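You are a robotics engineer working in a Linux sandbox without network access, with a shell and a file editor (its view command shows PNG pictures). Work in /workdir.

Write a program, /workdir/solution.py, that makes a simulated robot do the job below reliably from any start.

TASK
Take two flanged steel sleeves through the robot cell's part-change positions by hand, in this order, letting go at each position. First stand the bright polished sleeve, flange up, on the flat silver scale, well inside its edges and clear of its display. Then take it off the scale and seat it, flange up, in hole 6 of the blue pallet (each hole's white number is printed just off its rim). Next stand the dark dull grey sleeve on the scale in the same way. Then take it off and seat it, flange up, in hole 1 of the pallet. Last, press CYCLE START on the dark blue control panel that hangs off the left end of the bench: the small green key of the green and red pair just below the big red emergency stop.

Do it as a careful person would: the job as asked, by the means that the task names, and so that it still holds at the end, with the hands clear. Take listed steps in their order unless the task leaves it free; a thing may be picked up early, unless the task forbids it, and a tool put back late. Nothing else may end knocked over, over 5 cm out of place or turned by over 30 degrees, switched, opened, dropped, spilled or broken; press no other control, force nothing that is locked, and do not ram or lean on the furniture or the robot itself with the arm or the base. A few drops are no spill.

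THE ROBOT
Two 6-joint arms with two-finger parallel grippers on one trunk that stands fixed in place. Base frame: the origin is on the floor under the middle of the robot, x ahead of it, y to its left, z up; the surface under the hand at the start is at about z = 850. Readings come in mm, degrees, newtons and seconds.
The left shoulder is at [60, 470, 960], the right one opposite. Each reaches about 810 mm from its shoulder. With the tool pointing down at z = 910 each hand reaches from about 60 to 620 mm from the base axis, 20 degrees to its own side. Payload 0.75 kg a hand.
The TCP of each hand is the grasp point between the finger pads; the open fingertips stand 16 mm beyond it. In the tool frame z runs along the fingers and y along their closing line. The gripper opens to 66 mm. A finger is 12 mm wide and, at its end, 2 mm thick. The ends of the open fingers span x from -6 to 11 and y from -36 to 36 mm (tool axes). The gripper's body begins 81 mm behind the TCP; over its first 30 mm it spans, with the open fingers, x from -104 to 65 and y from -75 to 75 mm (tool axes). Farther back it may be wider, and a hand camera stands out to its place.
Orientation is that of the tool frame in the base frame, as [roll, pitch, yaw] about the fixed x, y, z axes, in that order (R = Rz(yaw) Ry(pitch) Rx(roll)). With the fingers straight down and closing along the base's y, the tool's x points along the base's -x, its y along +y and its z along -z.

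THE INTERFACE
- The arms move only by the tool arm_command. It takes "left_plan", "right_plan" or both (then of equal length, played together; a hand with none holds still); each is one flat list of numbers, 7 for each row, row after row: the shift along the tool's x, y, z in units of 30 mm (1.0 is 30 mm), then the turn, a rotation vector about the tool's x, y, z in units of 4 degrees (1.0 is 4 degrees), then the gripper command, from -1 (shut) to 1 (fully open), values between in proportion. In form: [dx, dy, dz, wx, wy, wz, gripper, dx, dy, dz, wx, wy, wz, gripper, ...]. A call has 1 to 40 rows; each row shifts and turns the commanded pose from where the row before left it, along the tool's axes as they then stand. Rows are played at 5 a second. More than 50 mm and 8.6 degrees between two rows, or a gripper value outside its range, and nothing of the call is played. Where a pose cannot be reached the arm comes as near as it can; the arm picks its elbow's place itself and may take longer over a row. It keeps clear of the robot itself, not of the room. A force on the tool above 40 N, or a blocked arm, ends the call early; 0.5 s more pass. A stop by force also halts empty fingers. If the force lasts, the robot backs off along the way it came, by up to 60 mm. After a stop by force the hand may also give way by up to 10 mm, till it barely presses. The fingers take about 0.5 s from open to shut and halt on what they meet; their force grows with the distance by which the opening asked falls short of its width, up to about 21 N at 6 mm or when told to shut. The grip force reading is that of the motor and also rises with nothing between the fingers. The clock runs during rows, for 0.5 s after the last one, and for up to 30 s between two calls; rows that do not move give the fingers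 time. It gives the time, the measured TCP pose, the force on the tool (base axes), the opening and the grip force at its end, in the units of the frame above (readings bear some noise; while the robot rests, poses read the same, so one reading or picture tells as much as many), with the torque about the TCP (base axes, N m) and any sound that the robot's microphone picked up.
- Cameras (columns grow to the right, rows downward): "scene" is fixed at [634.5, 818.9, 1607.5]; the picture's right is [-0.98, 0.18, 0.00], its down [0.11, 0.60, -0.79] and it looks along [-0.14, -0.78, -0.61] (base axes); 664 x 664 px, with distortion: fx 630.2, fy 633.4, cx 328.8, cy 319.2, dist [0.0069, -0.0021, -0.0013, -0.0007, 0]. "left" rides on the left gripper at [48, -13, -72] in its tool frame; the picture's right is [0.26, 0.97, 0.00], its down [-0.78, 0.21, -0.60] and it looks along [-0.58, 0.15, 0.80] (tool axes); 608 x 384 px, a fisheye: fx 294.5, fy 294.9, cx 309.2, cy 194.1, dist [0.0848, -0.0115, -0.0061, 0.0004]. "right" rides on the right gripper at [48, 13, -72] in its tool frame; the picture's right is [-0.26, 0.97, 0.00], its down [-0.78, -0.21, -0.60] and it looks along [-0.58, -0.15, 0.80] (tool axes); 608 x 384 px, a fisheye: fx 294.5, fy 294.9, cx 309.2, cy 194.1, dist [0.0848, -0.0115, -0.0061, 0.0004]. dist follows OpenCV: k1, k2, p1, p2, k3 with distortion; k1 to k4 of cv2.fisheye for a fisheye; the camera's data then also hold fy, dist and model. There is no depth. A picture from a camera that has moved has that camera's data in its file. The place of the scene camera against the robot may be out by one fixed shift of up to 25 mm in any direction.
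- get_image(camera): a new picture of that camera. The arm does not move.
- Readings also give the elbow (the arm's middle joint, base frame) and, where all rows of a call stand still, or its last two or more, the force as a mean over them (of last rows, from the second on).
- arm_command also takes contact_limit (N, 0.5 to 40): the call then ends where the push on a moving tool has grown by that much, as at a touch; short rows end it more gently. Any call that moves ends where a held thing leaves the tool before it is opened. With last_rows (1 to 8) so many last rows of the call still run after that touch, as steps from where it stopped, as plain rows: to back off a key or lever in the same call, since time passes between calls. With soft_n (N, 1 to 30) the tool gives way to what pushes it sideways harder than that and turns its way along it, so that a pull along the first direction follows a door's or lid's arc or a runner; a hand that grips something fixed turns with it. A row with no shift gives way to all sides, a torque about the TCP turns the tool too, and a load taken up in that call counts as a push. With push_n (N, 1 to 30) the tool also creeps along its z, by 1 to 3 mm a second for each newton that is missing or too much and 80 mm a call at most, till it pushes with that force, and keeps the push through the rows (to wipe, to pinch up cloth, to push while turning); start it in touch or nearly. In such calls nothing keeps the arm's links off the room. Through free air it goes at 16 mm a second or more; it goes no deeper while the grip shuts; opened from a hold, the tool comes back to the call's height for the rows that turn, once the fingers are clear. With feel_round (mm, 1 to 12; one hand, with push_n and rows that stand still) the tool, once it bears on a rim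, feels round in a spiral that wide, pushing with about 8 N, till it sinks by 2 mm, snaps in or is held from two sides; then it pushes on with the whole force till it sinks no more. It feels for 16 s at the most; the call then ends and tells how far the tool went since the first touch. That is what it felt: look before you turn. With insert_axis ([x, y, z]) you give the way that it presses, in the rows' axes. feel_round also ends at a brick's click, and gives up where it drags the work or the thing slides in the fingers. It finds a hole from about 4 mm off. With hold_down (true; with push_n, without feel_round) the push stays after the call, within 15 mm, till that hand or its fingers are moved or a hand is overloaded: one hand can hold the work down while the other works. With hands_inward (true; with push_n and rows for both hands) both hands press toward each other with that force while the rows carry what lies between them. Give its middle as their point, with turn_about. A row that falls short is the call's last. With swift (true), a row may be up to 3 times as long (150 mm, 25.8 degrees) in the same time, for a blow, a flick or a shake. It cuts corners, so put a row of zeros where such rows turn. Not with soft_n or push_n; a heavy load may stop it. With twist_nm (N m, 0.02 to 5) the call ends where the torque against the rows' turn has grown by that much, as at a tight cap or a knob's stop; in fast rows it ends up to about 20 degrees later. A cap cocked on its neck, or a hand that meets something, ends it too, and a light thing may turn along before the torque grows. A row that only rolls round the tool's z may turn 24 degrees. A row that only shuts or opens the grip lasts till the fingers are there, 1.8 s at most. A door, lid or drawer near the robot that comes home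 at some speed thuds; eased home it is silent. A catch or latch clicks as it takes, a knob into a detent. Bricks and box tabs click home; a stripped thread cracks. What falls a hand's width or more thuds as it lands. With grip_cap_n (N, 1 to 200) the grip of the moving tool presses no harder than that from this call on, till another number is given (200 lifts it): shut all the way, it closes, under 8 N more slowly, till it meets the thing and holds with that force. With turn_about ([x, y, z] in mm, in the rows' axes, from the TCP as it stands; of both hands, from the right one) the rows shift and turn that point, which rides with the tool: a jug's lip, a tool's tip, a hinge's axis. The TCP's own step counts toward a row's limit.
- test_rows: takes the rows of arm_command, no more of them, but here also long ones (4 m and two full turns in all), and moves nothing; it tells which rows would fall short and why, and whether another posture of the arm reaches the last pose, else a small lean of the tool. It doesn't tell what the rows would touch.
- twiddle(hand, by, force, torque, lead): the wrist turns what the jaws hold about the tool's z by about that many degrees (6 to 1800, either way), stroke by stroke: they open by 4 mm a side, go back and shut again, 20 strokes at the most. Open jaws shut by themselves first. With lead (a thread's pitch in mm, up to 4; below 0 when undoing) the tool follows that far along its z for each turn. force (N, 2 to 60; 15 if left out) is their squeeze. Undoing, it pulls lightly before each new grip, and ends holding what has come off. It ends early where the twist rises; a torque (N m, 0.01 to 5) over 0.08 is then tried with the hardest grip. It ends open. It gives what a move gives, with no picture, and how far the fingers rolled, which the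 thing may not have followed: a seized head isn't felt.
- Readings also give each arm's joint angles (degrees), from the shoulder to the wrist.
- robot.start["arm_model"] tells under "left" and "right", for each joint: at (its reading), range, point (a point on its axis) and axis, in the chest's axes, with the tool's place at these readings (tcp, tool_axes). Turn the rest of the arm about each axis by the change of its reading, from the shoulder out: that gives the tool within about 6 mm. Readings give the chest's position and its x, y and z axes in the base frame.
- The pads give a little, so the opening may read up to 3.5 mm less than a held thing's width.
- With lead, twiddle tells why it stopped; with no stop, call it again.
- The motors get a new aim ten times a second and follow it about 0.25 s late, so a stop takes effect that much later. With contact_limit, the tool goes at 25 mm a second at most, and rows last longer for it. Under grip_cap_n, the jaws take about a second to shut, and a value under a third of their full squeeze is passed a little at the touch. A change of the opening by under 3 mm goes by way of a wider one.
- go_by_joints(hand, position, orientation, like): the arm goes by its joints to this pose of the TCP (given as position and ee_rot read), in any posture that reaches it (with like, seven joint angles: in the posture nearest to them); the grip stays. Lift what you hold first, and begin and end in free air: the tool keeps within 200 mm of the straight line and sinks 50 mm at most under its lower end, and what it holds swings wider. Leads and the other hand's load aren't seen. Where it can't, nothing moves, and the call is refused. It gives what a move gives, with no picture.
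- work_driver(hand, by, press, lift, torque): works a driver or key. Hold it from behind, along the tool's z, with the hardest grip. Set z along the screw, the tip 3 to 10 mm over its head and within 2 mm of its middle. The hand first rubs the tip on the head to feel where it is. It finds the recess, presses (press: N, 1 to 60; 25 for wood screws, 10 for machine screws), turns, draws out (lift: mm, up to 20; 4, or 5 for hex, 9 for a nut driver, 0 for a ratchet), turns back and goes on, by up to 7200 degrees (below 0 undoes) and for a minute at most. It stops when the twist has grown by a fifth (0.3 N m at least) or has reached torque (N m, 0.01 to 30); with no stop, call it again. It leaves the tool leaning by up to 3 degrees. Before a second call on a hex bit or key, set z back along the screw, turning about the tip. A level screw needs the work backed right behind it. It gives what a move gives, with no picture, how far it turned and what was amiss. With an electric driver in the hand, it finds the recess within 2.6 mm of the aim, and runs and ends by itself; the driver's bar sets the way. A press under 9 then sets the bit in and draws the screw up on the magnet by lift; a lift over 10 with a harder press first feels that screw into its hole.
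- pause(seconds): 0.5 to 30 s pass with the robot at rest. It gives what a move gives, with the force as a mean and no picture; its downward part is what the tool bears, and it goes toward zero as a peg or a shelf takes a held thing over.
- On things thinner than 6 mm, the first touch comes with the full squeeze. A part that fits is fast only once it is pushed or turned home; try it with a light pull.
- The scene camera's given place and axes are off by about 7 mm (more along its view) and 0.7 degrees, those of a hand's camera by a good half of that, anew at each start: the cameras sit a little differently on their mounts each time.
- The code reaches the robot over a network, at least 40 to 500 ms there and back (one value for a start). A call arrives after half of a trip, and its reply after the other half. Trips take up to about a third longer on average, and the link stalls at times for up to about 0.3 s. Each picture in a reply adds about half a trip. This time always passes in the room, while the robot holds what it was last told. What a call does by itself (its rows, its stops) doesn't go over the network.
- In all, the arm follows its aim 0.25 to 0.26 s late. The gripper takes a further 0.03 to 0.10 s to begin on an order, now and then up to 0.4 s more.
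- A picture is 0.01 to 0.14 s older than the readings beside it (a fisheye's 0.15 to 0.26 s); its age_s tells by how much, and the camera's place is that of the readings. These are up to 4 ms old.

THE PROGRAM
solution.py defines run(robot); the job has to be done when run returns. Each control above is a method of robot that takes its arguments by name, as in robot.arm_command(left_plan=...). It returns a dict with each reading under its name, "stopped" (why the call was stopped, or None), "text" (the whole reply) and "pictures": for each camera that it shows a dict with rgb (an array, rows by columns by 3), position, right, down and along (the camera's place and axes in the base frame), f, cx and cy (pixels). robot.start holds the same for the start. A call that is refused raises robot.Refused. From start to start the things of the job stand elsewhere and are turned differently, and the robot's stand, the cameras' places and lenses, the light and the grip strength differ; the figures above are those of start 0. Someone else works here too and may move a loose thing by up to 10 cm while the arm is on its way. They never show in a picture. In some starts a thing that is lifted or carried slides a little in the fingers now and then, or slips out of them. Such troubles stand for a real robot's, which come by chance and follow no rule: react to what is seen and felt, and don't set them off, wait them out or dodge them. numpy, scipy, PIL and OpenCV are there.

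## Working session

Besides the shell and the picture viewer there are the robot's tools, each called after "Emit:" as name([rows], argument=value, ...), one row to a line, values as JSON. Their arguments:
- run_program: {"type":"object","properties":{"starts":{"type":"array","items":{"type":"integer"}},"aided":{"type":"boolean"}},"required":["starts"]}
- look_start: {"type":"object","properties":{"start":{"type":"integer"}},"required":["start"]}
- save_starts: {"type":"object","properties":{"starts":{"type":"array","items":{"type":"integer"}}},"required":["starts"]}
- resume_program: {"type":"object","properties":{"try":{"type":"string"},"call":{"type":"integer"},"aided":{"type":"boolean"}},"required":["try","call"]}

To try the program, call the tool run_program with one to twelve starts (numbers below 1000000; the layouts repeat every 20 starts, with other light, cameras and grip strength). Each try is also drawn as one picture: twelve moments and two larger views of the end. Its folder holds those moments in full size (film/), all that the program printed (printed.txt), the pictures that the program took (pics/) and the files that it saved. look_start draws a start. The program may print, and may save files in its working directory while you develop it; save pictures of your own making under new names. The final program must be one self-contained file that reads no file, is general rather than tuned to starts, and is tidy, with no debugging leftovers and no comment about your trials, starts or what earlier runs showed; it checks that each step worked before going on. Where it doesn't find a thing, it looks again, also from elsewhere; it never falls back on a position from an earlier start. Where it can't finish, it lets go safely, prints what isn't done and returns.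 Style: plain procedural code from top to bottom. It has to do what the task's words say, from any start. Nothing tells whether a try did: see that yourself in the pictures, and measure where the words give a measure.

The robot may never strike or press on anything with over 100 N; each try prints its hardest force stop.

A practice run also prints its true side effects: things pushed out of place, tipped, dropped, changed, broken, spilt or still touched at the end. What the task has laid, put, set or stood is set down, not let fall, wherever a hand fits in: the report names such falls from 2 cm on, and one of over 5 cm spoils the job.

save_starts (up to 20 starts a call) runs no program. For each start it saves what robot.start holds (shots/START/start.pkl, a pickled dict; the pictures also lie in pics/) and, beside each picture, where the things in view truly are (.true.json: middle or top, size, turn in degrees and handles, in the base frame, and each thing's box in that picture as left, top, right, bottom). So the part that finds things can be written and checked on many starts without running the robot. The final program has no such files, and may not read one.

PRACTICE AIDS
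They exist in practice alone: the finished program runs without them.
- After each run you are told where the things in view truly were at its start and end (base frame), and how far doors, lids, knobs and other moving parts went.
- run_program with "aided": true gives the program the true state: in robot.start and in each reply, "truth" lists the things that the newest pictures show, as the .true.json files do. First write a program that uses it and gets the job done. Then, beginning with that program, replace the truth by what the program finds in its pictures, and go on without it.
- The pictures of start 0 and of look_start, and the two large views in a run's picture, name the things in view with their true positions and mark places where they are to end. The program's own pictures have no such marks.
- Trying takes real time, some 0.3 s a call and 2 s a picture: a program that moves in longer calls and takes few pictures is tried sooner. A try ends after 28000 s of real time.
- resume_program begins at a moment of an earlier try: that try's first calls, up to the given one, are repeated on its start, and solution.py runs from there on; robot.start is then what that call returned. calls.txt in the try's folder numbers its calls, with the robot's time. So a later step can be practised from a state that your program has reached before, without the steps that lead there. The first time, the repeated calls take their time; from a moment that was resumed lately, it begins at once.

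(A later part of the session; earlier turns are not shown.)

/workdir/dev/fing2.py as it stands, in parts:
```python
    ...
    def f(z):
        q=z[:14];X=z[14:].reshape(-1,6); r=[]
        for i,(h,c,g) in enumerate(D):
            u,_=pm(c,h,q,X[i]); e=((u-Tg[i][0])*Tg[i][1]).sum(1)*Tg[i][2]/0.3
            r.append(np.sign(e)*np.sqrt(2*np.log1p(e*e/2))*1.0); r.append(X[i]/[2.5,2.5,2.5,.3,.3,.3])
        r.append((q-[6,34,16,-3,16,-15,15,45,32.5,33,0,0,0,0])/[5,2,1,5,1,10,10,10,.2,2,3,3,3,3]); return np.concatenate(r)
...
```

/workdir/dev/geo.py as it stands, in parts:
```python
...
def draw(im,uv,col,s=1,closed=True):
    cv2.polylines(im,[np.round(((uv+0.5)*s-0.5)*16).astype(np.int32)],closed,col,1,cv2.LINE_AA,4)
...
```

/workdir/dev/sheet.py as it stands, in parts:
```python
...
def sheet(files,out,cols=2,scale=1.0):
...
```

```bash
cd /workdir
cat > dev/vis.py <<'E'
import cv2
import numpy as np
from scipy.ndimage import map_coordinates
from scipy.spatial.transform import Rotation

UP = np.array([0.0, 0.0, 1.0])
BENCH_Z = 850.0
SIDE = {"left": 1.0, "right": -1.0}

PALLET_HALF = np.array([83.5, 119.0])
PALLET_TOP = 30.0
HOLE_RADIUS = 19.2
HOLES = {n + 1: np.array([40.0 - 80.0 * (n // 3), 78.0 - 78.0 * (n % 3), 0.0]) for n in range(6)}


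def unit(v):
    return v / np.linalg.norm(v, axis=-1, keepdims=True)


def turn(degrees):
    return Rotation.from_rotvec(np.asarray(degrees, float), degrees=True).as_matrix()


def turn_of(R):
    return Rotation.from_matrix(R).as_rotvec(degrees=True)


def ring(radius, count, z=0.0):
    """Points and counter-clockwise tangents of a level circle."""
    a = np.linspace(0, 2 * np.pi, count, endpoint=False)
    return (np.c_[radius * np.cos(a), radius * np.sin(a), np.full(count, z)],
            np.c_[-np.sin(a), np.cos(a), np.zeros(count)])


def segment(a, b, count, first=0.04, last=0.96):
    a, b = np.array(a, float), np.array(b, float)
    return a + np.linspace(first, last, count)[:, None] * (b - a), np.tile(unit(b - a), (count, 1))


def joined(parts):
    return tuple(np.concatenate(column) for column in zip(*parts))


def make_view(picture):
    axes = np.stack([picture["right"], picture["down"], picture["along"]], 1)
    view = dict(picture, R=Rotation.from_matrix(axes).as_matrix(), p=np.array(picture["position"], float))
    view["rgb"] = cv2.GaussianBlur(np.asarray(picture["rgb"], np.float32), (0, 0), 0.6)
    view["free"] = cv2.erode(np.ones(view["rgb"].shape[:2], np.float32), np.ones((7, 7)), borderValue=0)
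    return view


def project(view, points):
    x, y, z = np.moveaxis((points - view["p"]) @ view["R"], -1, 0)
    k = view.get("dist", np.zeros(5))
    if view.get("model") == "fisheye":
        r = np.hypot(x, y) + 1e-9
        t = np.minimum(np.arctan2(r, z), 1.6)
        s = t * np.polyval([k[3], k[2], k[1], k[0], 1], t * t) / r
        u, v = x * s, y * s
    else:
        a, b = np.clip([x, y] / np.maximum(z, 1e-3), -2, 2)
        r2 = a * a + b * b
        s = np.polyval([k[4], k[1], k[0], 1], r2)
        u = a * s + 2 * k[2] * a * b + k[3] * (r2 + 2 * a * a)
        v = b * s + 2 * k[3] * a * b + k[2] * (r2 + 2 * b * b)
    return np.stack([view["f"] * u + view["cx"], view.get("fy", view["f"]) * v + view["cy"]], -1)


def sample(image, pixels):
    at = [pixels[..., 1], pixels[..., 0]]
    if image.ndim == 2:
        return map_coordinates(image, at, order=1, mode="nearest")
    return np.stack([map_coordinates(image[..., c], at, order=1, mode="nearest") for c in range(3)], -1)


def outline(view, model, p, R):
    """Pixels of a model's edge points and the edges' normals in the picture."""
    points = model[0] @ R.T + p
    pixels = project(view, points)
    along = unit(project(view, points + 0.1 * model[1] @ R.T) - pixels + 1e-12)
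    return pixels, np.c_[along[:, 1], -along[:, 0]]


def find_edges(image, pixels, normals, signs, reach):
    """Offset and strength of the best step along each normal: rising (1), falling (-1) or either (0)."""
    steps = np.arange(-reach - 1, reach + 1.01, 0.5)
    profile = sample(image, pixels[:, None] + steps[:, None] * normals[:, None])
    change = profile[:, 4:] - profile[:, :-4]
    steps = steps[2:-2]
    if image.ndim == 2:
        change = change[..., None]
    strength = np.where(signs[:, None] == 0, np.sqrt((change ** 2).mean(2)), signs[:, None] * change.mean(2))
    best = (strength * (1 - 0.5 * (steps / reach) ** 2)).argmax(1).clip(1, len(steps) - 2)
    before, peak, after = (strength[np.arange(len(best)), best + d] for d in (-1, 0, 1))
    fine = np.clip(0.5 * (before - after) / np.minimum(before - 2 * peak + after, -1e-6), -1, 1)
    return steps[best] + 0.5 * fine, peak


def fit_edges(view, image, model, p, R, slack, reaches, contrast):
    """Moves a model (points, tangents, signs) from the pose p, R till its edges lie on the picture's.

    slack gives how far the pose may be off (3 shifts, 3 turns). Returns the pose, the share of the
    visible points that lie on an edge, and the number of visible points."""
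    def posed(x):
        return p + x[:3], turn(x[3:]) @ R

    def pixels_at(x):
        shift, axes = posed(x)
        return project(view, model[0] @ axes.T + shift)

    x, slack = np.zeros(6), np.asarray(slack, float)
    for reach in reaches:
        pixels, normals = outline(view, model, *posed(x))
        offsets, strength = find_edges(image, pixels, normals, model[2], reach)
        visible = sample(view["free"], pixels) > 0.5
        usable = visible & (strength > contrast)
        targets = pixels + offsets[:, None] * normals
        scale = max(0.3 * reach, 0.5)
        for _ in range(3):
            now = pixels_at(x)
            error = ((now - targets) * normals).sum(1)
            J = np.stack([((pixels_at(x + 0.01 * d) - now) * normals).sum(1) / 0.01 for d in np.eye(6)], 1)
            weight = usable / (1 + (error / scale) ** 2) / (2 * scale) ** 2
            x = x - np.linalg.solve(J.T * weight @ J + np.diag(slack ** -2), J.T * weight @ error + x / slack ** 2)
    on_edge = usable & (np.abs(error) < 0.9)
    return dict(p=posed(x)[0], R=posed(x)[1], share=on_edge.sum() / max(visible.sum(), 1), seen=visible.sum())


def top_view(view, image, centre, half, step):
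    """The picture as it lies on the level plane through centre: x runs down the rows, y along them."""
    span = np.arange(-half, half + 0.01, step)
    grid = np.stack(np.broadcast_arrays(span[:, None], span[None], 0.0), -1) + centre
    u, v = np.moveaxis(project(view, grid).astype(np.float32), -1, 0)
    return cv2.remap(image, u, v, cv2.INTER_LINEAR), cv2.remap(view["free"], u, v, cv2.INTER_NEAREST), grid


def camera_mount(hand):
    """Nominal place and axes of a hand's camera in its tool frame."""
    s = SIDE[hand]
    along, right = unit(np.array([-0.5768, 0.1528 * s, 0.8025])), np.array([0.256 * s, 0.9667, 0.0])
    down = unit(np.cross(along, right))
    return np.array([48.1, -12.6 * s, -71.6]), np.stack([np.cross(down, along), down, along], 1)


def finger_corners(side, opening):
    """A finger's outline in the tool frame: back, the two corners of the tip, inner edge."""
    corners = np.array([[16.3, 48.0, -20.0], [9.1, 32.5, 15.75], [-0.76, 32.3, 15.35], [-20.3, 37.5, -40.0]])
    return (corners - [0, 33 - opening / 2, 0]) * [1, side, 1]


def calibrate_camera(hand, picture):
    """Where the camera truly sits on the hand, from the outline of the open fingers."""
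    view = make_view(picture)
    view["p"], view["R"] = camera_mount(hand)
    parts = []
    for side in (1, -1):
        c = finger_corners(side, 66)
        for part in (segment(c[0], c[1], 14), segment(c[1], c[2], 6, 0.2, 0.8), segment(c[2], c[3], 16)):
            parts.append(part + (np.full(len(part[0]), -side),))
    model = joined(parts)
    light = np.minimum(view["rgb"].max(2), 130)
    pixels, normals = outline(view, model, np.zeros(3), np.eye(3))
    shifts = np.mgrid[-10:11:2, -10:11:2, -12:13:3].reshape(3, -1).T
    pixels = project(view, model[0] + shifts[:, None])
    outward = 4 * normals * model[2][:, None]
    score = np.clip(sample(light, pixels + outward) - sample(light, pixels - outward), -30, 30).sum(1)
    fit = fit_edges(view, light, model, shifts[score.argmax()], np.eye(3), [6, 6, 6, 0.4, 0.4, 0.4], (8, 5, 3, 2, 2), 8)
    return fit["R"].T @ (view["p"] - fit["p"]), fit["R"].T @ view["R"], fit["share"]


def hide(view, points, margin=9):
    hull = cv2.convexHull(project(view, points).clip(-3000, 3000).astype(np.int32))
    cv2.fillConvexPoly(view["free"], hull, 0)
    cv2.polylines(view["free"], [hull], True, 0, margin)


def hand_view(hand, picture, mount, opening):
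    view = make_view(picture)
    p, R = camera_mount(hand)
    view["tool_R"] = view["R"] @ R.T
    view["tool_p"] = view["p"] - view["tool_R"] @ p
    view["p"], view["R"] = view["tool_p"] + view["tool_R"] @ mount[0], view["tool_R"] @ mount[1]
    for side in (1, -1):
        c = finger_corners(side, opening)
        root = np.array([c[0], c[3], c[3] + [-10, 0, -35], c[0] + [8, 5 * side, -60], c[0] + [5, 30 * side, -5]])
        for part in (c, root):
            hide(view, part @ view["tool_R"].T + view["tool_p"])
    return view


def blueness(view):
    return view["rgb"][..., 2] - view["rgb"][..., 0]


def fit_pallet(view, p, R, slack=(15, 15, 15, 4, 4, 4), reaches=(10, 7, 4, 3, 2, 2)):
    parts = [(ring(HOLE_RADIUS, 36)[0] + hole, ring(HOLE_RADIUS, 36)[1], np.ones(36)) for hole in HOLES.values()]
    corners = np.c_[PALLET_HALF * [[1, -1], [1, 1], [-1, 1], [-1, -1]], np.zeros(4)]
    for a, b in zip(corners, np.roll(corners, -1, 0)):
        if np.cross(b - a, UP) @ ((view["p"] - p) @ R - a) < 0:
            parts.append(segment(a, b, 30) + (-np.ones(30),))
    points, tangents, signs = joined(parts)
    return fit_edges(view, blueness(view), (points, tangents, -signs), p, R, slack, reaches, 10)
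E
cat > dev/t7.py <<'E'
import sys; sys.path.insert(0,'dev')
from vis import *; import pickle; from kin import fk,pose; from sheet import sheet
from scipy.optimize import least_squares
np.set_printoptions(suppress=True,linewidth=200,precision=1)
q,X=pickle.load(open('dev/fing.pkl','rb')); E=[]
for k,h in enumerate(('left','right')):
    for s in range(20):
        m=calibrate_camera(h,pickle.load(open(f'shots/{s}/start.pkl','rb'))['pictures'][h]); E.append(np.r_[m[0]-camera_mount(h)[0]-X[20*k+s,:3],m[2]])
E=np.array(E); print('calib diff',abs(E[:,:3]).max(0),'min share',E[:,3].min().round(2))
DATA={}
for s in (0,3,5,9):
    log=pickle.load(open(f'runs/003_start{s}/log.pkl','rb')); st=log[0][1]; T={t['name']:t for t in st['truth']}
    C=(np.array(T['pallet nest 6']['top'])+T['pallet nest 1']['top'])/2; C[2]=880
    M={h:calibrate_camera(h,st['pictures'][h]) for h in SIDE}
    for e,pe in zip(log[1:],log):
        if e[0]!='pic': continue
        h=e[1]; v=hand_view(h,e[2]['pictures'][h],M[h],66)
        best=max((fit_pallet(v,C+[a,b,0],np.eye(3)) for a in (-12,0,12) for b in (-12,0,12)),key=lambda f:f['share'])
        Rt=best['R'].T@v['tool_R']; pt=best['R'].T@(v['tool_p']-best['p'])+C
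        DATA.setdefault((s,h),[]).append((np.array(pe[4][h+'_joint angles']),pt,Rt,v['tool_p'],v['tool_R'],st['arm_model'][h]))
        if s in (0,9) or len(DATA[s,h])==2: print(s,h,'share %.2f'%best['share'],best['seen'],'dp',pt-v['tool_p'],'drot(tool)',turn_of(v['tool_R'].T@Rt),'base',turn_of(Rt@v['tool_R'].T))
pickle.dump(DATA,open('dev/kin.pkl','wb'))
E
python3 dev/t7.py
```

```text
calib diff [1.7 5.3 6.6] min share 0.86
0 left share 1.00 271 dp [-4.  -4.2 -0.4] drot(tool) [-0.3 -0.8 -2.9] base [-0.5 -0.7  2.9]
0 left share 0.99 241 dp [-3.6 -4.   0.3] drot(tool) [-0.2 -0.8 -3. ] base [-0.5 -0.6  3. ]
0 left share 0.94 237 dp [-3.3 -3.8  0.4] drot(tool) [-0.2 -0.8 -3. ] base [-0.6 -0.6  3. ]
0 left share 0.94 241 dp [-3.2 -3.7 -0. ] drot(tool) [-0.2 -0.8 -2.9] base [-0.5 -0.7  2.9]
0 left share 1.00 240 dp [-3.4 -3.5  0.5] drot(tool) [-0.2 -0.7 -3. ] base [-0.4 -0.6  3. ]
0 left share 1.00 218 dp [-3.2 -3.8  1.1] drot(tool) [-0.2 -0.9 -2.8] base [-1.1  0.   2.8]
0 left share 1.00 238 dp [-3.6 -3.7  2.2] drot(tool) [-0.3 -0.9 -2.8] base [-1.5  0.5  2.5]
0 left share 1.00 238 dp [-3.7 -4.2  0.9] drot(tool) [ 0.2 -0.7 -2.9] base [-0.9 -0.4  2.9]
0 left share 0.98 243 dp [-2.6 -3.2  0.5] drot(tool) [-0.5 -0.8 -2.9] base [-0.8 -0.   2.9]
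0 right share 1.00 245 dp [ 0.2 -0.   1.5] drot(tool) [-0.2  0.4  1.8] base [-0.2  0.4 -1.8]
0 right share 0.96 238 dp [-0.7 -0.4  0.6] drot(tool) [0.1 0.2 1.7] base [-0.2 -0.  -1.7]
0 right share 0.94 224 dp [-0.8 -0.3  0.9] drot(tool) [0.2 0.2 1.8] base [-0.3 -0.2 -1.8]
0 right share 0.95 236 dp [-0.8 -0.5  0.6] drot(tool) [0.2 0.1 1.7] base [-0.2 -0.2 -1.7]
0 right share 0.95 241 dp [-0.9 -0.4  0.6] drot(tool) [0.2 0.1 1.7] base [-0.2 -0.1 -1.7]
0 right share 1.00 220 dp [-1.1 -0.7  0.3] drot(tool) [0.2 0.  1.5] base [ 0.1  0.3 -1.5]
0 right share 1.00 223 dp [-1.3 -0.6 -0.1] drot(tool) [0.2 0.1 1.4] base [ 0.2  0.6 -1.3]
0 right share 0.95 247 dp [-0.6 -1.2  0.1] drot(tool) [-0.1  0.1  1.5] base [-0.1  0.3 -1.5]
0 right share 1.00 232 dp [-1.1 -0.2  0.9] drot(tool) [ 0.4 -0.   1.7] base [-0.  -0.1 -1.7]
3 left share 0.96 237 dp [ 2.7  1.7 -1. ] drot(tool) [-2.4  0.7 -0.7] base [ 1.8 -1.7  0.7]
3 right share 0.93 248 dp [-2.8  1.7  4.6] drot(tool) [-2.2 -1.3  1.1] base [ 2.2  1.3 -1.2]
5 left share 0.95 238 dp [ 3.  -0.1  0.7] drot(tool) [-3.3  0.9  0.4] base [ 2.7 -2.1 -0.4]
5 right share 0.93 256 dp [-3.4  1.4  1.5] drot(tool) [-2.3 -1.3  4.7] base [ 2.5  1.1 -4.7]
9 left share 0.86 277 dp [ 6.  11.4  0.8] drot(tool) [-1.5  1.9 -2.3] base [ 2.4 -0.   2.3]
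9 left share 0.79 246 dp [5.1 9.  3.1] drot(tool) [-1.6  2.3 -1.8] base [2.8 0.1 1.9]
9 left share 0.82 233 dp [3.8 8.2 2.2] drot(tool) [-2.1  1.9 -1.7] base [ 2.7 -0.6  1.8]
9 left share 0.84 238 dp [3.7 8.3 2. ] drot(tool) [-2.   1.9 -1.9] base [ 2.7 -0.6  1.9]
9 left share 0.81 240 dp [4.7 8.6 3.1] drot(tool) [-1.7  2.3 -1.8] base [ 2.8 -0.   1.8]
9 left share 0.85 219 dp [ 4.   7.9 -0.5] drot(tool) [-1.1  2.1 -1. ] base [2.1 0.7 1.3]
9 left share 0.88 223 dp [ 2.9  6.4 -2.3] drot(tool) [-0.5  2.3 -0.7] base [1.8 1.4 0.9]
9 left share 0.82 218 dp [5.  8.2 3.1] drot(tool) [-2.5  1.3 -1.5] base [2.5 0.3 1.9]
9 left share 0.83 263 dp [3.6 8.7 0.6] drot(tool) [ 0.1  2.4 -1.3] base [2.3 0.6 1.3]
9 right share 0.78 215 dp [ 3.  -8.  -2.2] drot(tool) [ 2.   1.5 -1.5] base [-2.4 -0.8  1.5]
9 right share 0.77 201 dp [ 3.4 -4.8  1.2] drot(tool) [ 2.7  1.7 -2.3] base [-3.  -1.3  2.2]
9 right share 0.79 191 dp [ 3.3 -4.2  1.3] drot(tool) [ 3.3  1.6 -2.6] base [-3.1 -1.7  2.7]
9 right share 0.79 200 dp [ 3.8 -4.7  1.5] drot(tool) [ 2.9  1.7 -2.5] base [-3.1 -1.4  2.5]
9 right share 0.78 199 dp [ 3.5 -4.7  1.5] drot(tool) [ 2.9  1.7 -2.5] base [-3.  -1.4  2.5]
9 right share 0.79 199 dp [ 3.6 -3.2 -1.1] drot(tool) [ 2.8  1.6 -4.4] base [-3.6 -2.4  3.3]
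9 right share 0.79 187 dp [ 3.1 -2.9 -1.5] drot(tool) [ 1.4  1.7 -5.4] base [-3.7 -2.5  3.7]
9 right share 0.85 289 dp [ 3.9 -4.8 -0.4] drot(tool) [ 1.3  2.9 -3.5] base [-3.  -1.6  3.2]
9 right share 0.96 169 dp [ 4.3 -4.1  0.8] drot(tool) [ 3.5 -0.5 -3.5] base [-3.4 -2.2  2.8]
```

```bash
cd /workdir; cat >> dev/vis.py <<'E'


FLANGE_RADIUS, FLANGE_THICKNESS = 29.0, 12.0
BODY_RADIUS, SLEEVE_HEIGHT = 17.5, 62.0
RADII = [27.8, 20.0, 16.5, 10.7, 29.0, -1.2]


def flange_model(view, p, R):
    """The edges of a sleeve's top face that show from this view: rim, groove and bore."""
    toward = (view["p"] - p) @ R
    parts = []
    for radius, count, sign, first, last in ((RADII[0], 96, 0, -1.0, -0.3), (RADII[1], 60, 1, -1.0, 0.0),
                                             (RADII[2], 60, -1, 0.3, 1.0), (RADII[3], 36, 1, 0.0, 1.0)):
        points, tangents = ring(radius, count)
        facing = points @ unit(toward * [1, 1, 0]) / radius
        keep = (facing >= first) & (facing <= last)
        parts.append((points[keep], tangents[keep], np.full(keep.sum(), sign)))
    return joined(parts)
E
cat > dev/t8.py <<'E'
import sys; sys.path.insert(0,'dev')
from vis import *; import pickle; from geo import draw; from sheet import sheet
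np.set_printoptions(suppress=True,linewidth=200,precision=1)
q,X=pickle.load(open('dev/fing.pkl','rb')); out=[]
for k,h in enumerate(('left','right')):
    for s in range(20):
        pic=pickle.load(open(f'shots/{s}/start.pkl','rb'))['pictures'][h]
        m=calibrate_camera(h,pic); d=m[0]-camera_mount(h)[0]
        if abs(d-X[20*k+s,:3]).max()>0.8:
            print(h,s,d,X[20*k+s],m[2]); v=hand_view(h,pic,m,66); im=(255*(pic['rgb'][:,:,::-1]/255.)**0.55).astype(np.uint8).copy()
            for side in (1,-1): draw(im,project(v,finger_corners(side,66)@v['tool_R'].T+v['tool_p']),(0,0,255),closed=False)
            im[v['free']<.5,1]+=30; out.append(im)
sheet(out[:2],'dev/z.png',2)
E
python3 dev/t8.py
```

```text
left 16 [ 1.6 -1.  -1.2] [-0.2  4.3  5.4  0.4  0.1  1.4] 0.9722222222222222
```

View /workdir/dev/z.png

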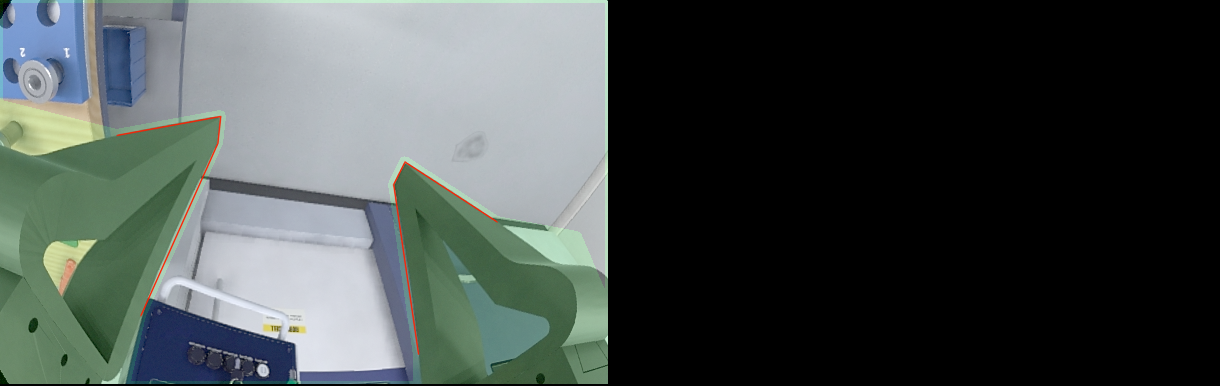

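```bash
cd /workdir; python3 - <<'E'
s=open('dev/vis.py').read()
s=s.replace("c[0] + [8, 5 * side, -60], c[0] + [5, 30 * side, -5]]","c[0] + [0, 30 * side, -55], c[0] + [3, 30 * side, -8]]")
s+='''

def fit_flange(view, p, R, slack=(8, 8, 8, 3, 3, 0.01)):
    """Pose of a sleeve's top face near the given one."""
    pixels_per_mm = view["f"] / np.linalg.norm(p - view["p"])
    reaches = [max(2.0, mm * pixels_per_mm) for mm in (2.0, 1.5, 1.0, 0.6, 0.4)]
    return fit_edges(view, view["rgb"], flange_model(view, p, R), p, R, slack, reaches, 3)


def peaks(score, count, apart):
    found = []
    score = score.copy()
    for _ in range(count):
        row, column = np.unravel_index(score.argmax(), score.shape)
        found.append((score[row, column], row, column))
        cv2.circle(score, (int(column), int(row)), apart, -1e9, -1)
    return found


def flange_candidates(view, centre, half, count):
    """Places on the level through centre that look like rings of a flange's size."""
    image, free, grid = top_view(view, view["rgb"], centre, half + 32, 1.0)
    image = np.log(cv2.GaussianBlur(image, (0, 0), 0.8) + 15)
    gx, gy = (cv2.Sobel(image, cv2.CV_32F, *order, scale=0.125) for order in ((0, 1), (1, 0)))
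    norm = ((gx * gx + gy * gy).mean(2) + 0.015 ** 2) / np.maximum(free, 1e-6)
    even, odd = (gx * gx - gy * gy).mean(2) / norm, (2 * gx * gy).mean(2) / norm
    x, y = np.mgrid[-32:33, -32:33]
    radius, angle = np.hypot(x, y), np.arctan2(y, x)
    score = 0
    for r, width in ((28.3, 1.2), (18.3, 1.8), (10.3, 1.2)):
        band = np.exp(-0.5 * ((radius - r) / width) ** 2)
        band /= 3 * band.sum()
        score = score + cv2.filter2D(even, -1, band * np.cos(2 * angle)) + cv2.filter2D(odd, -1, band * np.sin(2 * angle))
    return [(value, grid[row + 32, column + 32]) for value, row, column in peaks(score[32:-32, 32:-32], count, 25)]


def find_flanges(view, centre, half, heights=(0,), count=4):
    """The upright sleeves whose top lies within half of centre, best first."""
    candidates = [c for z in heights for c in flange_candidates(view, centre + z * UP, half, count)]
    fits = [dict(fit_flange(view, p, np.eye(3)), rings=value) for value, p in candidates if value > 0.15]
    found = []
    for fit in sorted(fits, key=lambda f: -f["share"]):
        if fit["seen"] > 50 and all(np.linalg.norm(fit["p"] - other["p"]) > 45 for other in found):
            found.append(fit)
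    return found


def flange_brightness(view, fit):
    points = np.vstack([ring(r, 24)[0] for r in (13.5, 22.5, 25.5)]) @ fit["R"].T + fit["p"]
    pixels = project(view, points)
    return float(np.median(sample(view["rgb"], pixels).mean(1)[sample(view["free"], pixels) > 0.5]))


def best_placing(evidence, draw_template, half, step, angles):
    """Cell and turn at which a template, drawn over points x, y, matches the evidence best."""
    span = np.arange(-half, half + 0.01, step)
    x, y = np.meshgrid(span, span, indexing="ij")
    best = (-np.inf,)
    for angle in angles:
        c, s = np.cos(np.radians(angle)), np.sin(np.radians(angle))
        template = draw_template(c * x + s * y, c * y - s * x).astype(np.float32)
        score = cv2.filter2D(evidence, -1, template / np.abs(template).sum(), borderType=cv2.BORDER_CONSTANT)
        best = max(best, peaks(score, 1, 1)[0] + (angle,))
    return best


def pallet_template(x, y):
    outside = np.maximum(np.abs(x) - PALLET_HALF[0], np.abs(y) - PALLET_HALF[1])
    in_hole = np.min([np.hypot(x - h[0], y - h[1]) for h in HOLES.values()], 0) < HOLE_RADIUS
    return np.where(in_hole, -2.0, np.where(outside < 0, 1.0, np.where(outside < 25, -1.0, 0.0)))


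def find_pallet(view, centre, half):
    """Pose of the middle of the pallet's top, turned so that the holes bear the numbers in HOLES."""
    rgb = view["rgb"]
    blue = np.clip(((rgb[..., 2] - rgb[..., 0]) / (rgb[..., 2] + rgb[..., 0] + 60) - 0.2) * 10, -1, 1)
    image, free, grid = top_view(view, blue, centre, half + 130, 4.0)
    _, row, column, angle = best_placing(image * free, pallet_template, 180, 4.0, range(-90, 90, 6))
    start = grid[row, column]
    fits = [fit_pallet(view, start + [dx, dy, 0], turn(angle * UP)) for dx, dy in ((0, 0), (9, 0), (-9, 0), (0, 9), (0, -9))]
    fit = max(fits, key=lambda f: f["share"])
    fit = fit_pallet(view, fit["p"], fit["R"], reaches=(4, 3, 2, 2))
    if numeral_whiteness(view, fit["p"], fit["R"] @ turn(180 * UP)) > numeral_whiteness(view, fit["p"], fit["R"]):
        fit["R"] = fit["R"] @ turn(180 * UP)
    return fit


NUMERAL_OFFSET = np.array([-28.0, 22.0, 0.0])


def numeral_whiteness(view, p, R):
    patch = np.mgrid[-7:8, -5:6, 0:1].reshape(3, -1).T
    shares = []
    for hole in HOLES.values():
        pixels = project(view, (hole + NUMERAL_OFFSET + patch) @ R.T + p)
        if sample(view["free"], pixels).min() > 0.5:
            shares.append(sample(view["rgb"][..., 0], pixels).std())
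    return np.median(shares) if shares else 0.0
'''
open('dev/vis.py','w').write(s)
E
cat > dev/t9.py <<'E'
import sys; sys.path.insert(0,'dev')
from vis import *; import pickle,json,time; from geo import draw; from sheet import sheet
np.set_printoptions(suppress=True,linewidth=200,precision=1)
out=[]
for s in range(20):
    d=pickle.load(open(f'shots/{s}/start.pkl','rb')); v=make_view(d['pictures']['scene'])
    T={t['name']:t for t in json.load(open(f'shots/{s}/pics/000_scene.true.json'))['things']}
    C=(np.array(T['pallet nest 6']['top'])+T['pallet nest 1']['top'])/2; C[2]=880
    t0=time.time(); f=find_pallet(v,np.array([400,0,880.]),300)
    v['p']=v['p']+(880-f['p'][2])*UP; off=(f['p']-C)*[1,1,0]
    F=find_flanges(v,np.array([500,50,912.]),250,(0,),5)
    txt=''
    for g in F:
        n=min(('polished sleeve','dull sleeve'),key=lambda n:np.linalg.norm(g['p'][:2]-T[n]['centre'][:2])); e=g['p']-off-T[n]['centre']-31*UP
        txt+=' | %s %.2f %.2f b%d %s'%(n[0] if np.linalg.norm(e)<30 else 'X',g['rings'],g['share'],flange_brightness(v,g),e.round(0) if np.linalg.norm(e)<30 else '')
    print(s,'%.2f'%f['share'],f['p']-C,turn_of(f['R']),txt)
    if s in (0,15,5,10,19,13):
        f=find_pallet(v,np.array([400,0,880.]),300)
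        im,_,_=top_view(v,v['rgb'],f['p']+[40,-120,-12 if s!=15 else 0],250,1.0); out.append(im[::-1,::-1,::-1].astype(np.uint8))
sheet(out,'dev/z.png',3)
E
python3 dev/t9.py
```

```text
0 1.00 [ 2.  23.8 -8.6] [ 0.1 -0.2 -0.7]  | d 0.80 0.62 b90 [-0.  0.  2.] | p 0.83 0.61 b207 [2. 3. 3.] | X 0.34 0.47 b95  | X 0.38 0.45 b80  | X 0.40 0.41 b68 
1 0.85 [ 17.5 -22.4   0.8] [-0.1 -0.   0.2]  | p 0.65 0.66 b115 [-4.  4.  1.] | d 0.66 0.53 b69 [1. 3. 1.] | X 0.32 0.32 b106  | X 0.34 0.31 b113  | X 0.33 0.25 b90 
2 1.00 [ 10.7 -24.9  -2.8] [0.2 0.6 0.1]  | p 0.78 0.64 b244 [2. 6. 2.] | d 0.80 0.63 b103 [3. 7. 1.] | X 0.39 0.52 b72  | X 0.38 0.32 b113  | X 0.38 0.32 b79 
3 1.00 [ -9.9   4.1 -18.5] [ 0.1  0.8 -0.5]  | p 0.72 0.66 b107 [-1.  4. -1.] | d 0.76 0.62 b72 [-5.  1.  1.] | X 0.41 0.35 b94  | X 0.42 0.26 b91  | X 0.41 0.24 b98 
4 1.00 [-18.8  -0.4  10.3] [-1.1  0.5 -0.1]  | p 0.72 0.59 b105 [-2.  8.  2.] | d 0.71 0.35 b74 [ 0. -1. -1.] | X 0.42 0.27 b90  | X 0.41 0.27 b92  | X 0.41 0.17 b87 
5 0.99 [-4.4 -1.1 20. ] [-0.7 -0.5  0.1]  | p 0.62 0.68 b110 [-2. -4. -2.] | d 0.79 0.67 b79 [-4. -3.  2.] | X 0.38 0.32 b113  | X 0.42 0.20 b99  | X 0.43 0.15 b98 
6 1.00 [2.3 9.2 1. ] [-0.4 -0.5  0.4]  | p 0.74 0.58 b113 [-2.  5.  0.] | d 0.77 0.51 b75 [-3.  1.  1.] | X 0.39 0.37 b91  | X 0.42 0.31 b102  | X 0.39 0.30 b97 
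7 1.00 [-20.3  23.5  -1.5] [ 0.1  0.2 -0.6]  | p 0.76 0.55 b249 [1. 3. 4.] | d 0.82 0.46 b103 [-0.  2.  4.] | X 0.38 0.37 b77  | X 0.41 0.22 b105  | X 0.41 0.17 b107 
8 1.00 [17.8 -7.4  4.1] [-0.2 -0.4  0.3]  | d 0.81 0.60 b101 [-0.  4.  3.] | p 0.67 0.35 b254 [-3. -4. -2.] | X 0.37 0.30 b109  | X 0.37 0.29 b109 
9 0.89 [17.3 -7.3  1.9] [-0.5 -0.1 -0. ]  | d 0.74 0.59 b69 [-4.  0.  1.] | p 0.73 0.52 b114 [ 2.  2. -7.] | X 0.41 0.30 b91  | X 0.41 0.25 b85  | X 0.43 0.24 b90 
10 1.00 [-10.5 -11.4   2.2] [-0.4 -0.8 -0.7]  | p 0.75 0.70 b109 [-2.  1. -2.] | d 0.68 0.54 b67 [-2. -8.  1.] | X 0.39 0.31 b88  | X 0.41 0.28 b87  | X 0.41 0.26 b85 
11 1.00 [-12.9  -8.3   4.6] [0.1 0.3 1. ]  | p 0.77 0.46 b187 [-1.  6.  5.] | d 0.79 0.45 b74 [-4.  8.  5.] | X 0.47 0.38 b79  | X 0.46 0.36 b81  | X 0.44 0.34 b79 
12 1.00 [ 5.5  1.7 -3. ] [ 0.   0.7 -0.2]  | d 0.82 0.59 b102 [2. 5. 2.] | p 0.69 0.53 b246 [3. 5. 6.] | X 0.40 0.24 b101  | X 0.42 0.21 b102  | X 0.42 0.17 b98 
13 1.00 [29.9  3.2 -1.2] [ 0.1 -0.3 -0.2]  | d 0.81 0.69 b123 [-0.  2.  2.] | p 0.71 0.49 b247 [1. 4. 6.] | X 0.43 0.29 b109  | X 0.45 0.25 b110  | X 0.41 0.14 b108 
14 0.89 [ -3.9  20.7 -13.7] [-0.1  0.4  0.3]  | p 0.73 0.68 b115 [ 3. -0. -9.] | d 0.69 0.57 b69 [-3.  7. -0.] | X 0.37 0.21 b82  | X 0.37 0.21 b87  | X 0.36 0.21 b85 
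15 1.00 [15.5 -7.   3.1] [0.3 0.  0.1]  | d 0.79 0.63 b104 [-0.  4.  1.] | p 0.77 0.54 b253 [1. 5. 4.] | X 0.35 0.32 b106  | X 0.35 0.31 b112  | X 0.34 0.31 b105 
16 0.88 [-5.   9.7  4.7] [-0.1 -0.4 -0.1]  | p 0.76 0.68 b113 [  2.  -0. -10.] | d 0.75 0.68 b68 [-4.  2.  1.] | X 0.39 0.27 b90  | X 0.40 0.24 b90  | X 0.40 0.21 b79 
17 1.00 [-20.6 -13.5  -0.1] [-0.2  0.7 -0.1]  | d 0.84 0.61 b107 [1. 6. 2.] | p 0.70 0.49 b244 [1. 4. 2.] | X 0.39 0.34 b97  | X 0.38 0.29 b106  | X 0.38 0.20 b101 
18 1.00 [12.6 16.3  0.8] [ 0.1 -0.  -0.7]  | d 0.76 0.68 b83 [-2. -8.  1.] | p 0.72 0.59 b100 [-1. -5.  2.] | X 0.36 0.34 b109  | X 0.34 0.30 b91  | X 0.37 0.25 b97 
19 0.89 [-10.9   9.1  -5.6] [0.3 0.2 0.2]  | p 0.76 0.72 b110 [ 1. -0. -9.] | d 0.75 0.34 b73 [ 2. -0. -1.] | X 0.39 0.25 b91  | X 0.40 0.21 b88  | X 0.39 0.20 b80 
```

View /workdir/dev/z.png

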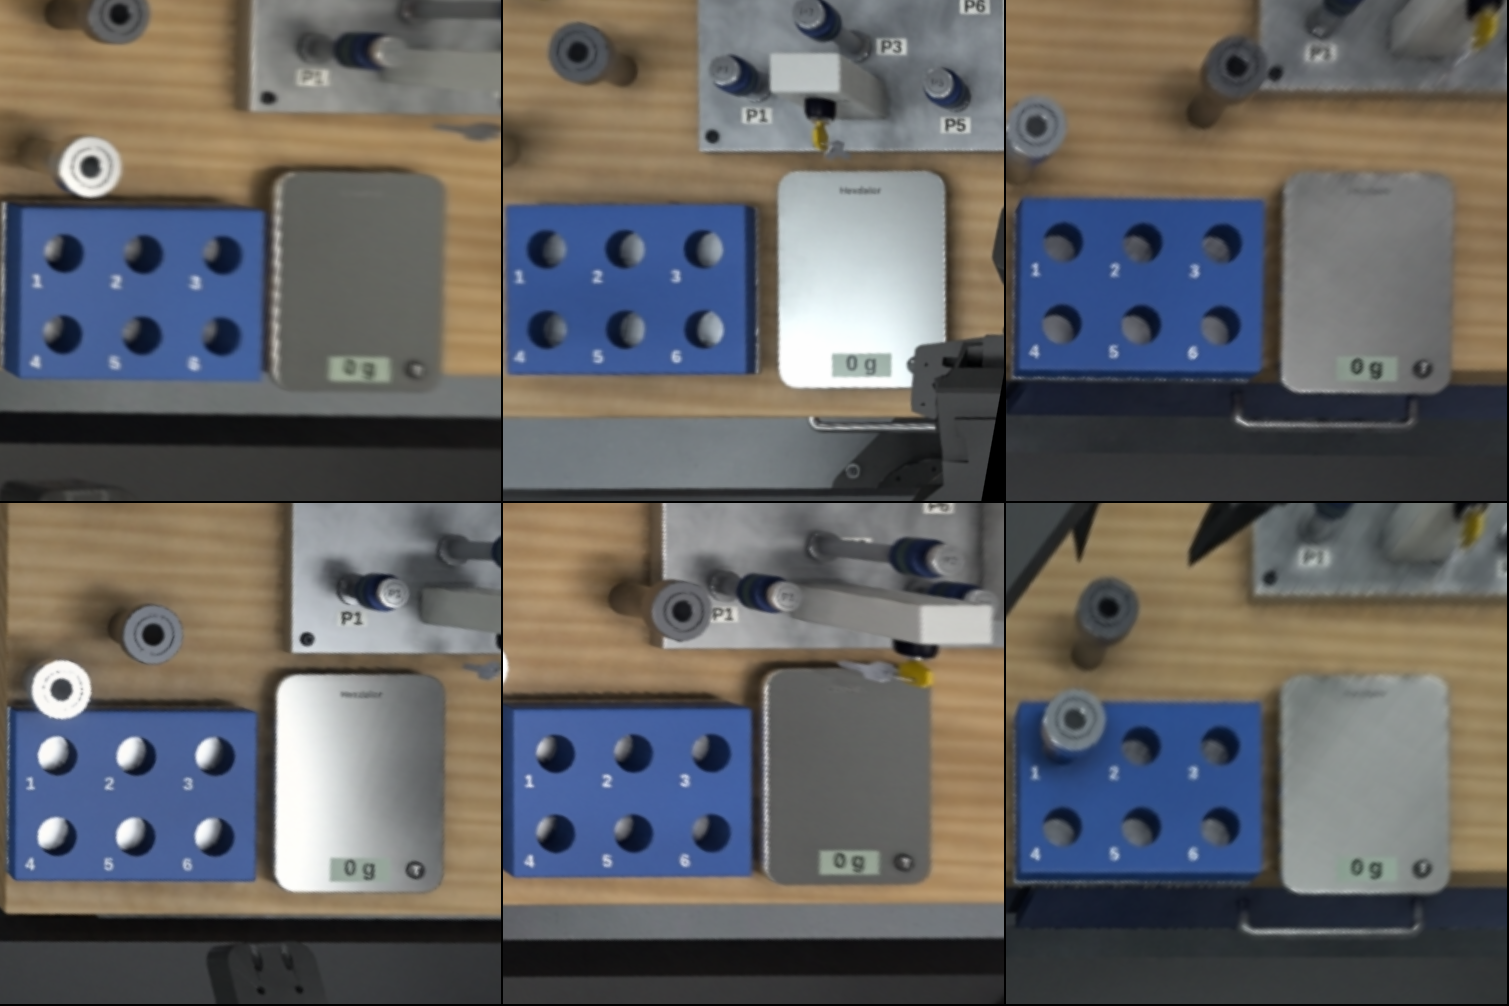

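```bash
cd /workdir; sed -i 's/NUMERAL_OFFSET = np.array(\[-28.0, 22.0, 0.0\])/NUMERAL_OFFSET = np.array([-28.0, 26.0, 0.0])/' dev/vis.py
cat > dev/mot.py <<'E'


WRIST_TO_TCP = 200.0
ARM_LIMIT = 603.5
GRASP_POINT = np.array([3.0, 0.0, 2.0])


def tool_axes(heading, tilt):
    """The fingers lean from straight down by tilt toward heading, and close on a level line."""
    return turn([0, 0, heading]) @ turn([0, -tilt, 0]) @ np.diag([-1.0, 1.0, -1.0])


def heading_to(arm, p):
    return np.degrees(np.arctan2(*(p - arm["shoulder"])[1::-1]))


def take_readings(arm, reply):
    hand = arm["hand"]
    arm["p"] = np.array(reply[hand + "_position"], float)
    arm["R"] = arm["twist"] @ Rotation.from_euler("xyz", reply[hand + "_ee_rot"], degrees=True).as_matrix()
    arm["opening"] = reply[hand + "_grip_width"]
    arm["force"] = np.array(reply[hand + "_wrist_force"], float)


def make_arm(robot, hand):
    start = robot.start
    arm = dict(robot=robot, hand=hand, twist=np.eye(3), grip=1.0,
               shoulder=np.add(start["arm_model"][hand]["point"][1], start["chest position"]))
    take_readings(arm, start)
    arm["aim_p"], arm["aim_R"] = arm["p"], arm["R"]
    arm["mount"] = calibrate_camera(hand, start["pictures"][hand])
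    return arm


def within_reach(arm, p, R):
    """The nearest place to p that leaves the elbow a little bent."""
    wrist = p - WRIST_TO_TCP * R[:, 2] - arm["shoulder"]
    level = np.hypot(*wrist[:2])
    excess = level - np.sqrt(max(ARM_LIMIT ** 2 - wrist[2] ** 2, 1.0))
    return p - max(excess, 0.0) * wrist * [1, 1, 0] / level


def steer(arm, poses, speed=25.0, still=1, **options):
    """Leads the commanded pose (motor frame) through the poses, at most speed mm a row."""
    rows, p, R = [], arm["aim_p"], arm["aim_R"]
    for goal_p, goal_R in poses:
        from_p, from_R, swing = p, R, turn_of(R.T @ goal_R)
        count = int(np.ceil(1.3 * max(np.linalg.norm(goal_p - p) / speed, np.linalg.norm(swing) / min(5, speed / 3), 0.1)))
        for t in np.linspace(0, 1, count + 1)[1:]:
            t -= 0.6 * np.sin(2 * np.pi * t) / (2 * np.pi)
            next_R = from_R @ turn(t * swing)
            next_p = within_reach(arm, from_p + t * (goal_p - from_p), next_R)
            rows.append([*(R.T @ (next_p - p) / 30), *(turn_of(R.T @ next_R) / 4), arm["grip"]])
            p, R = next_p, next_R
    rows += [[0, 0, 0, 0, 0, 0, arm["grip"]]] * still
    for first in range(0, len(rows), 40):
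        plan = [float(value) for row in rows[first:first + 40] for value in row]
        reply = arm["robot"].arm_command(**{arm["hand"] + "_plan": plan}, **options)
        take_readings(arm, reply)
        if reply["stopped"]:
            arm["aim_p"], arm["aim_R"] = arm["p"], arm["twist"].T @ arm["R"]
            return reply["stopped"]
    arm["aim_p"], arm["aim_R"] = p, R
    return None


def travel(arm, poses, speed=25.0):
    return steer(arm, [(p + 9 * UP, arm["twist"].T @ R) for p, R in poses], speed)


def nudge(arm, shift, swing=(0, 0, 0), speed=6.0, **options):
    return steer(arm, [(arm["aim_p"] + shift, arm["twist"].T @ turn(swing) @ arm["twist"] @ arm["aim_R"])], speed, **options)


def settle(arm, p, R, level=0.8, height=1.5, angle=0.8, tries=6):
    for _ in range(tries):
        shift, swing = p - arm["p"], turn_of(R @ arm["R"].T)
        if np.hypot(*shift[:2]) < level and abs(shift[2]) < height and np.linalg.norm(swing) < angle:
            return True
        if nudge(arm, shift, swing):
            break
    return False


def set_grip(arm, value):
    arm["grip"] = value
    return steer(arm, [], still=3)


def look(arm):
    hand = arm["hand"]
    picture = arm["robot"].get_image(camera=hand)["pictures"][hand]
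    return hand_view(hand, picture, arm["mount"], arm["opening"], arm["twist"])
E
python3 - <<'E'
s=open('/workdir/dev/vis.py').read()
s=s.replace("def hand_view(hand, picture, mount, opening):","def hand_view(hand, picture, mount, opening, twist=np.eye(3)):")
s=s.replace("""    view["p"], view["R"] = view["tool_p"] + view""","""    view["tool_R"] = twist @ view["tool_R"]
    view["p"], view["R"] = view["tool_p"] + view""")
open('/workdir/dev/vis.py','w').write(s)
E
cat > dev/exp1.py <<'E'

np.set_printoptions(suppress=True,precision=1,linewidth=200)
def show(arm,tag):
    print(tag,'p',arm['p'],'p-aim',arm['p']-arm['aim_p'],'open',arm['opening'],'F',arm['force'])
def intool(v,f): return v['tool_R'].T@(f['p']-v['tool_p']), v['tool_R'].T@f['R'][:,2]
def run(robot):
    T={t['name']:t for t in robot.start['truth']}
    C=(np.array(T['pallet nest 6']['top'])+T['pallet nest 1']['top'])/2; C[2]=880
    arm=make_arm(robot,'left')
    az=heading_to(arm,C); R=tool_axes(az,0)
    travel(arm,[(C+[0,0,170]+50*R[:,0],R)])
    v=look(arm); f=find_pallet(v,C,50); arm['twist']=f['R'].T; print('pallet',f['share'],f['p'],turn_of(f['R']))
    for name,tilt,hole in (('dull sleeve',40,None),('polished sleeve',25,1)):
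        top=np.array(T[name]['centre'])+31*UP
        R=tool_axes(heading_to(arm,top),tilt)
        def grasp(top): return top-6*UP-R@GRASP_POINT
        travel(arm,[(grasp(top)-80*R[:,2]+60*UP,R),(grasp(top)-80*R[:,2]+20*UP,R)])
        for back in (35,0,0):
            v=look(arm); F=find_flanges(v,top,25,(-6,0,6),1); f=F[0]; top=f['p']
            print(name,'rings %.2f share %.2f'%(f['rings'],f['share']),top,turn_of(f['R']),'tool',intool(v,f)[0])
            settle(arm,grasp(top)-back*R[:,2],R); show(arm,'at %d'%back)
        print(set_grip(arm,-1)); show(arm,'shut')
        v=look(arm); f=fit_flange(v,top,np.eye(3)); print('held',f['share'],turn_of(f['R']),intool(v,f)[0]); hp,hR=intool(v,f)[0],v['tool_R'].T@f['R']
        p0=arm['p'].copy()
        for k in range(5):
            print(nudge(arm,10*UP),end=''); show(arm,'lift')
        v=look(arm); f=fit_flange(v,v['tool_p']+v['tool_R']@hp,v['tool_R']@hR); print('held',f['share'],turn_of(f['R']),intool(v,f)[0])
        if hole:
            H=C+HOLES[hole]; R=tool_axes(heading_to(arm,H),tilt)
            travel(arm,[(arm['p']+40*UP,arm['R']),(grasp(H+110*UP)+60*R[:,1],R)],15); show(arm,'side'); v=look(arm)
            travel(arm,[(grasp(H+110*UP),R)],15); show(arm,'above'); v=look(arm)
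            settle(arm,grasp(H+72*UP),R); show(arm,'hover'); v=look(arm)
            g=fit_pallet(v,C,np.eye(3)); f=fit_flange(v,v['tool_p']+v['tool_R']@hp,v['tool_R']@hR); print('held',f['share'],turn_of(f['R']),intool(v,f)[0],'pallet',g['share'],g['seen'],g['p'],turn_of(g['R']))
            d=g['p']+g['R']@HOLES[hole]-(f['p']-62*f['R'][:,2]); print('d',d)
            settle(arm,arm['p']+d*[1,1,0],R); show(arm,'hover'); v=look(arm)
        for k in range(14):
            print(nudge(arm,-5*UP),end=''); show(arm,'down')
        v=look(arm); f=fit_flange(v,v['tool_p']+v['tool_R']@hp,v['tool_R']@hR); print('held',f['share'],turn_of(f['R']),intool(v,f)[0])
        set_grip(arm,1); show(arm,'open'); v=look(arm)
        nudge(arm,-50*R[:,2]+30*UP); show(arm,'back'); v=look(arm)
        nudge(arm,80*UP,speed=20)
E
cat dev/vis.py dev/mot.py dev/exp1.py > solution.py
```

```text
(no output)
```

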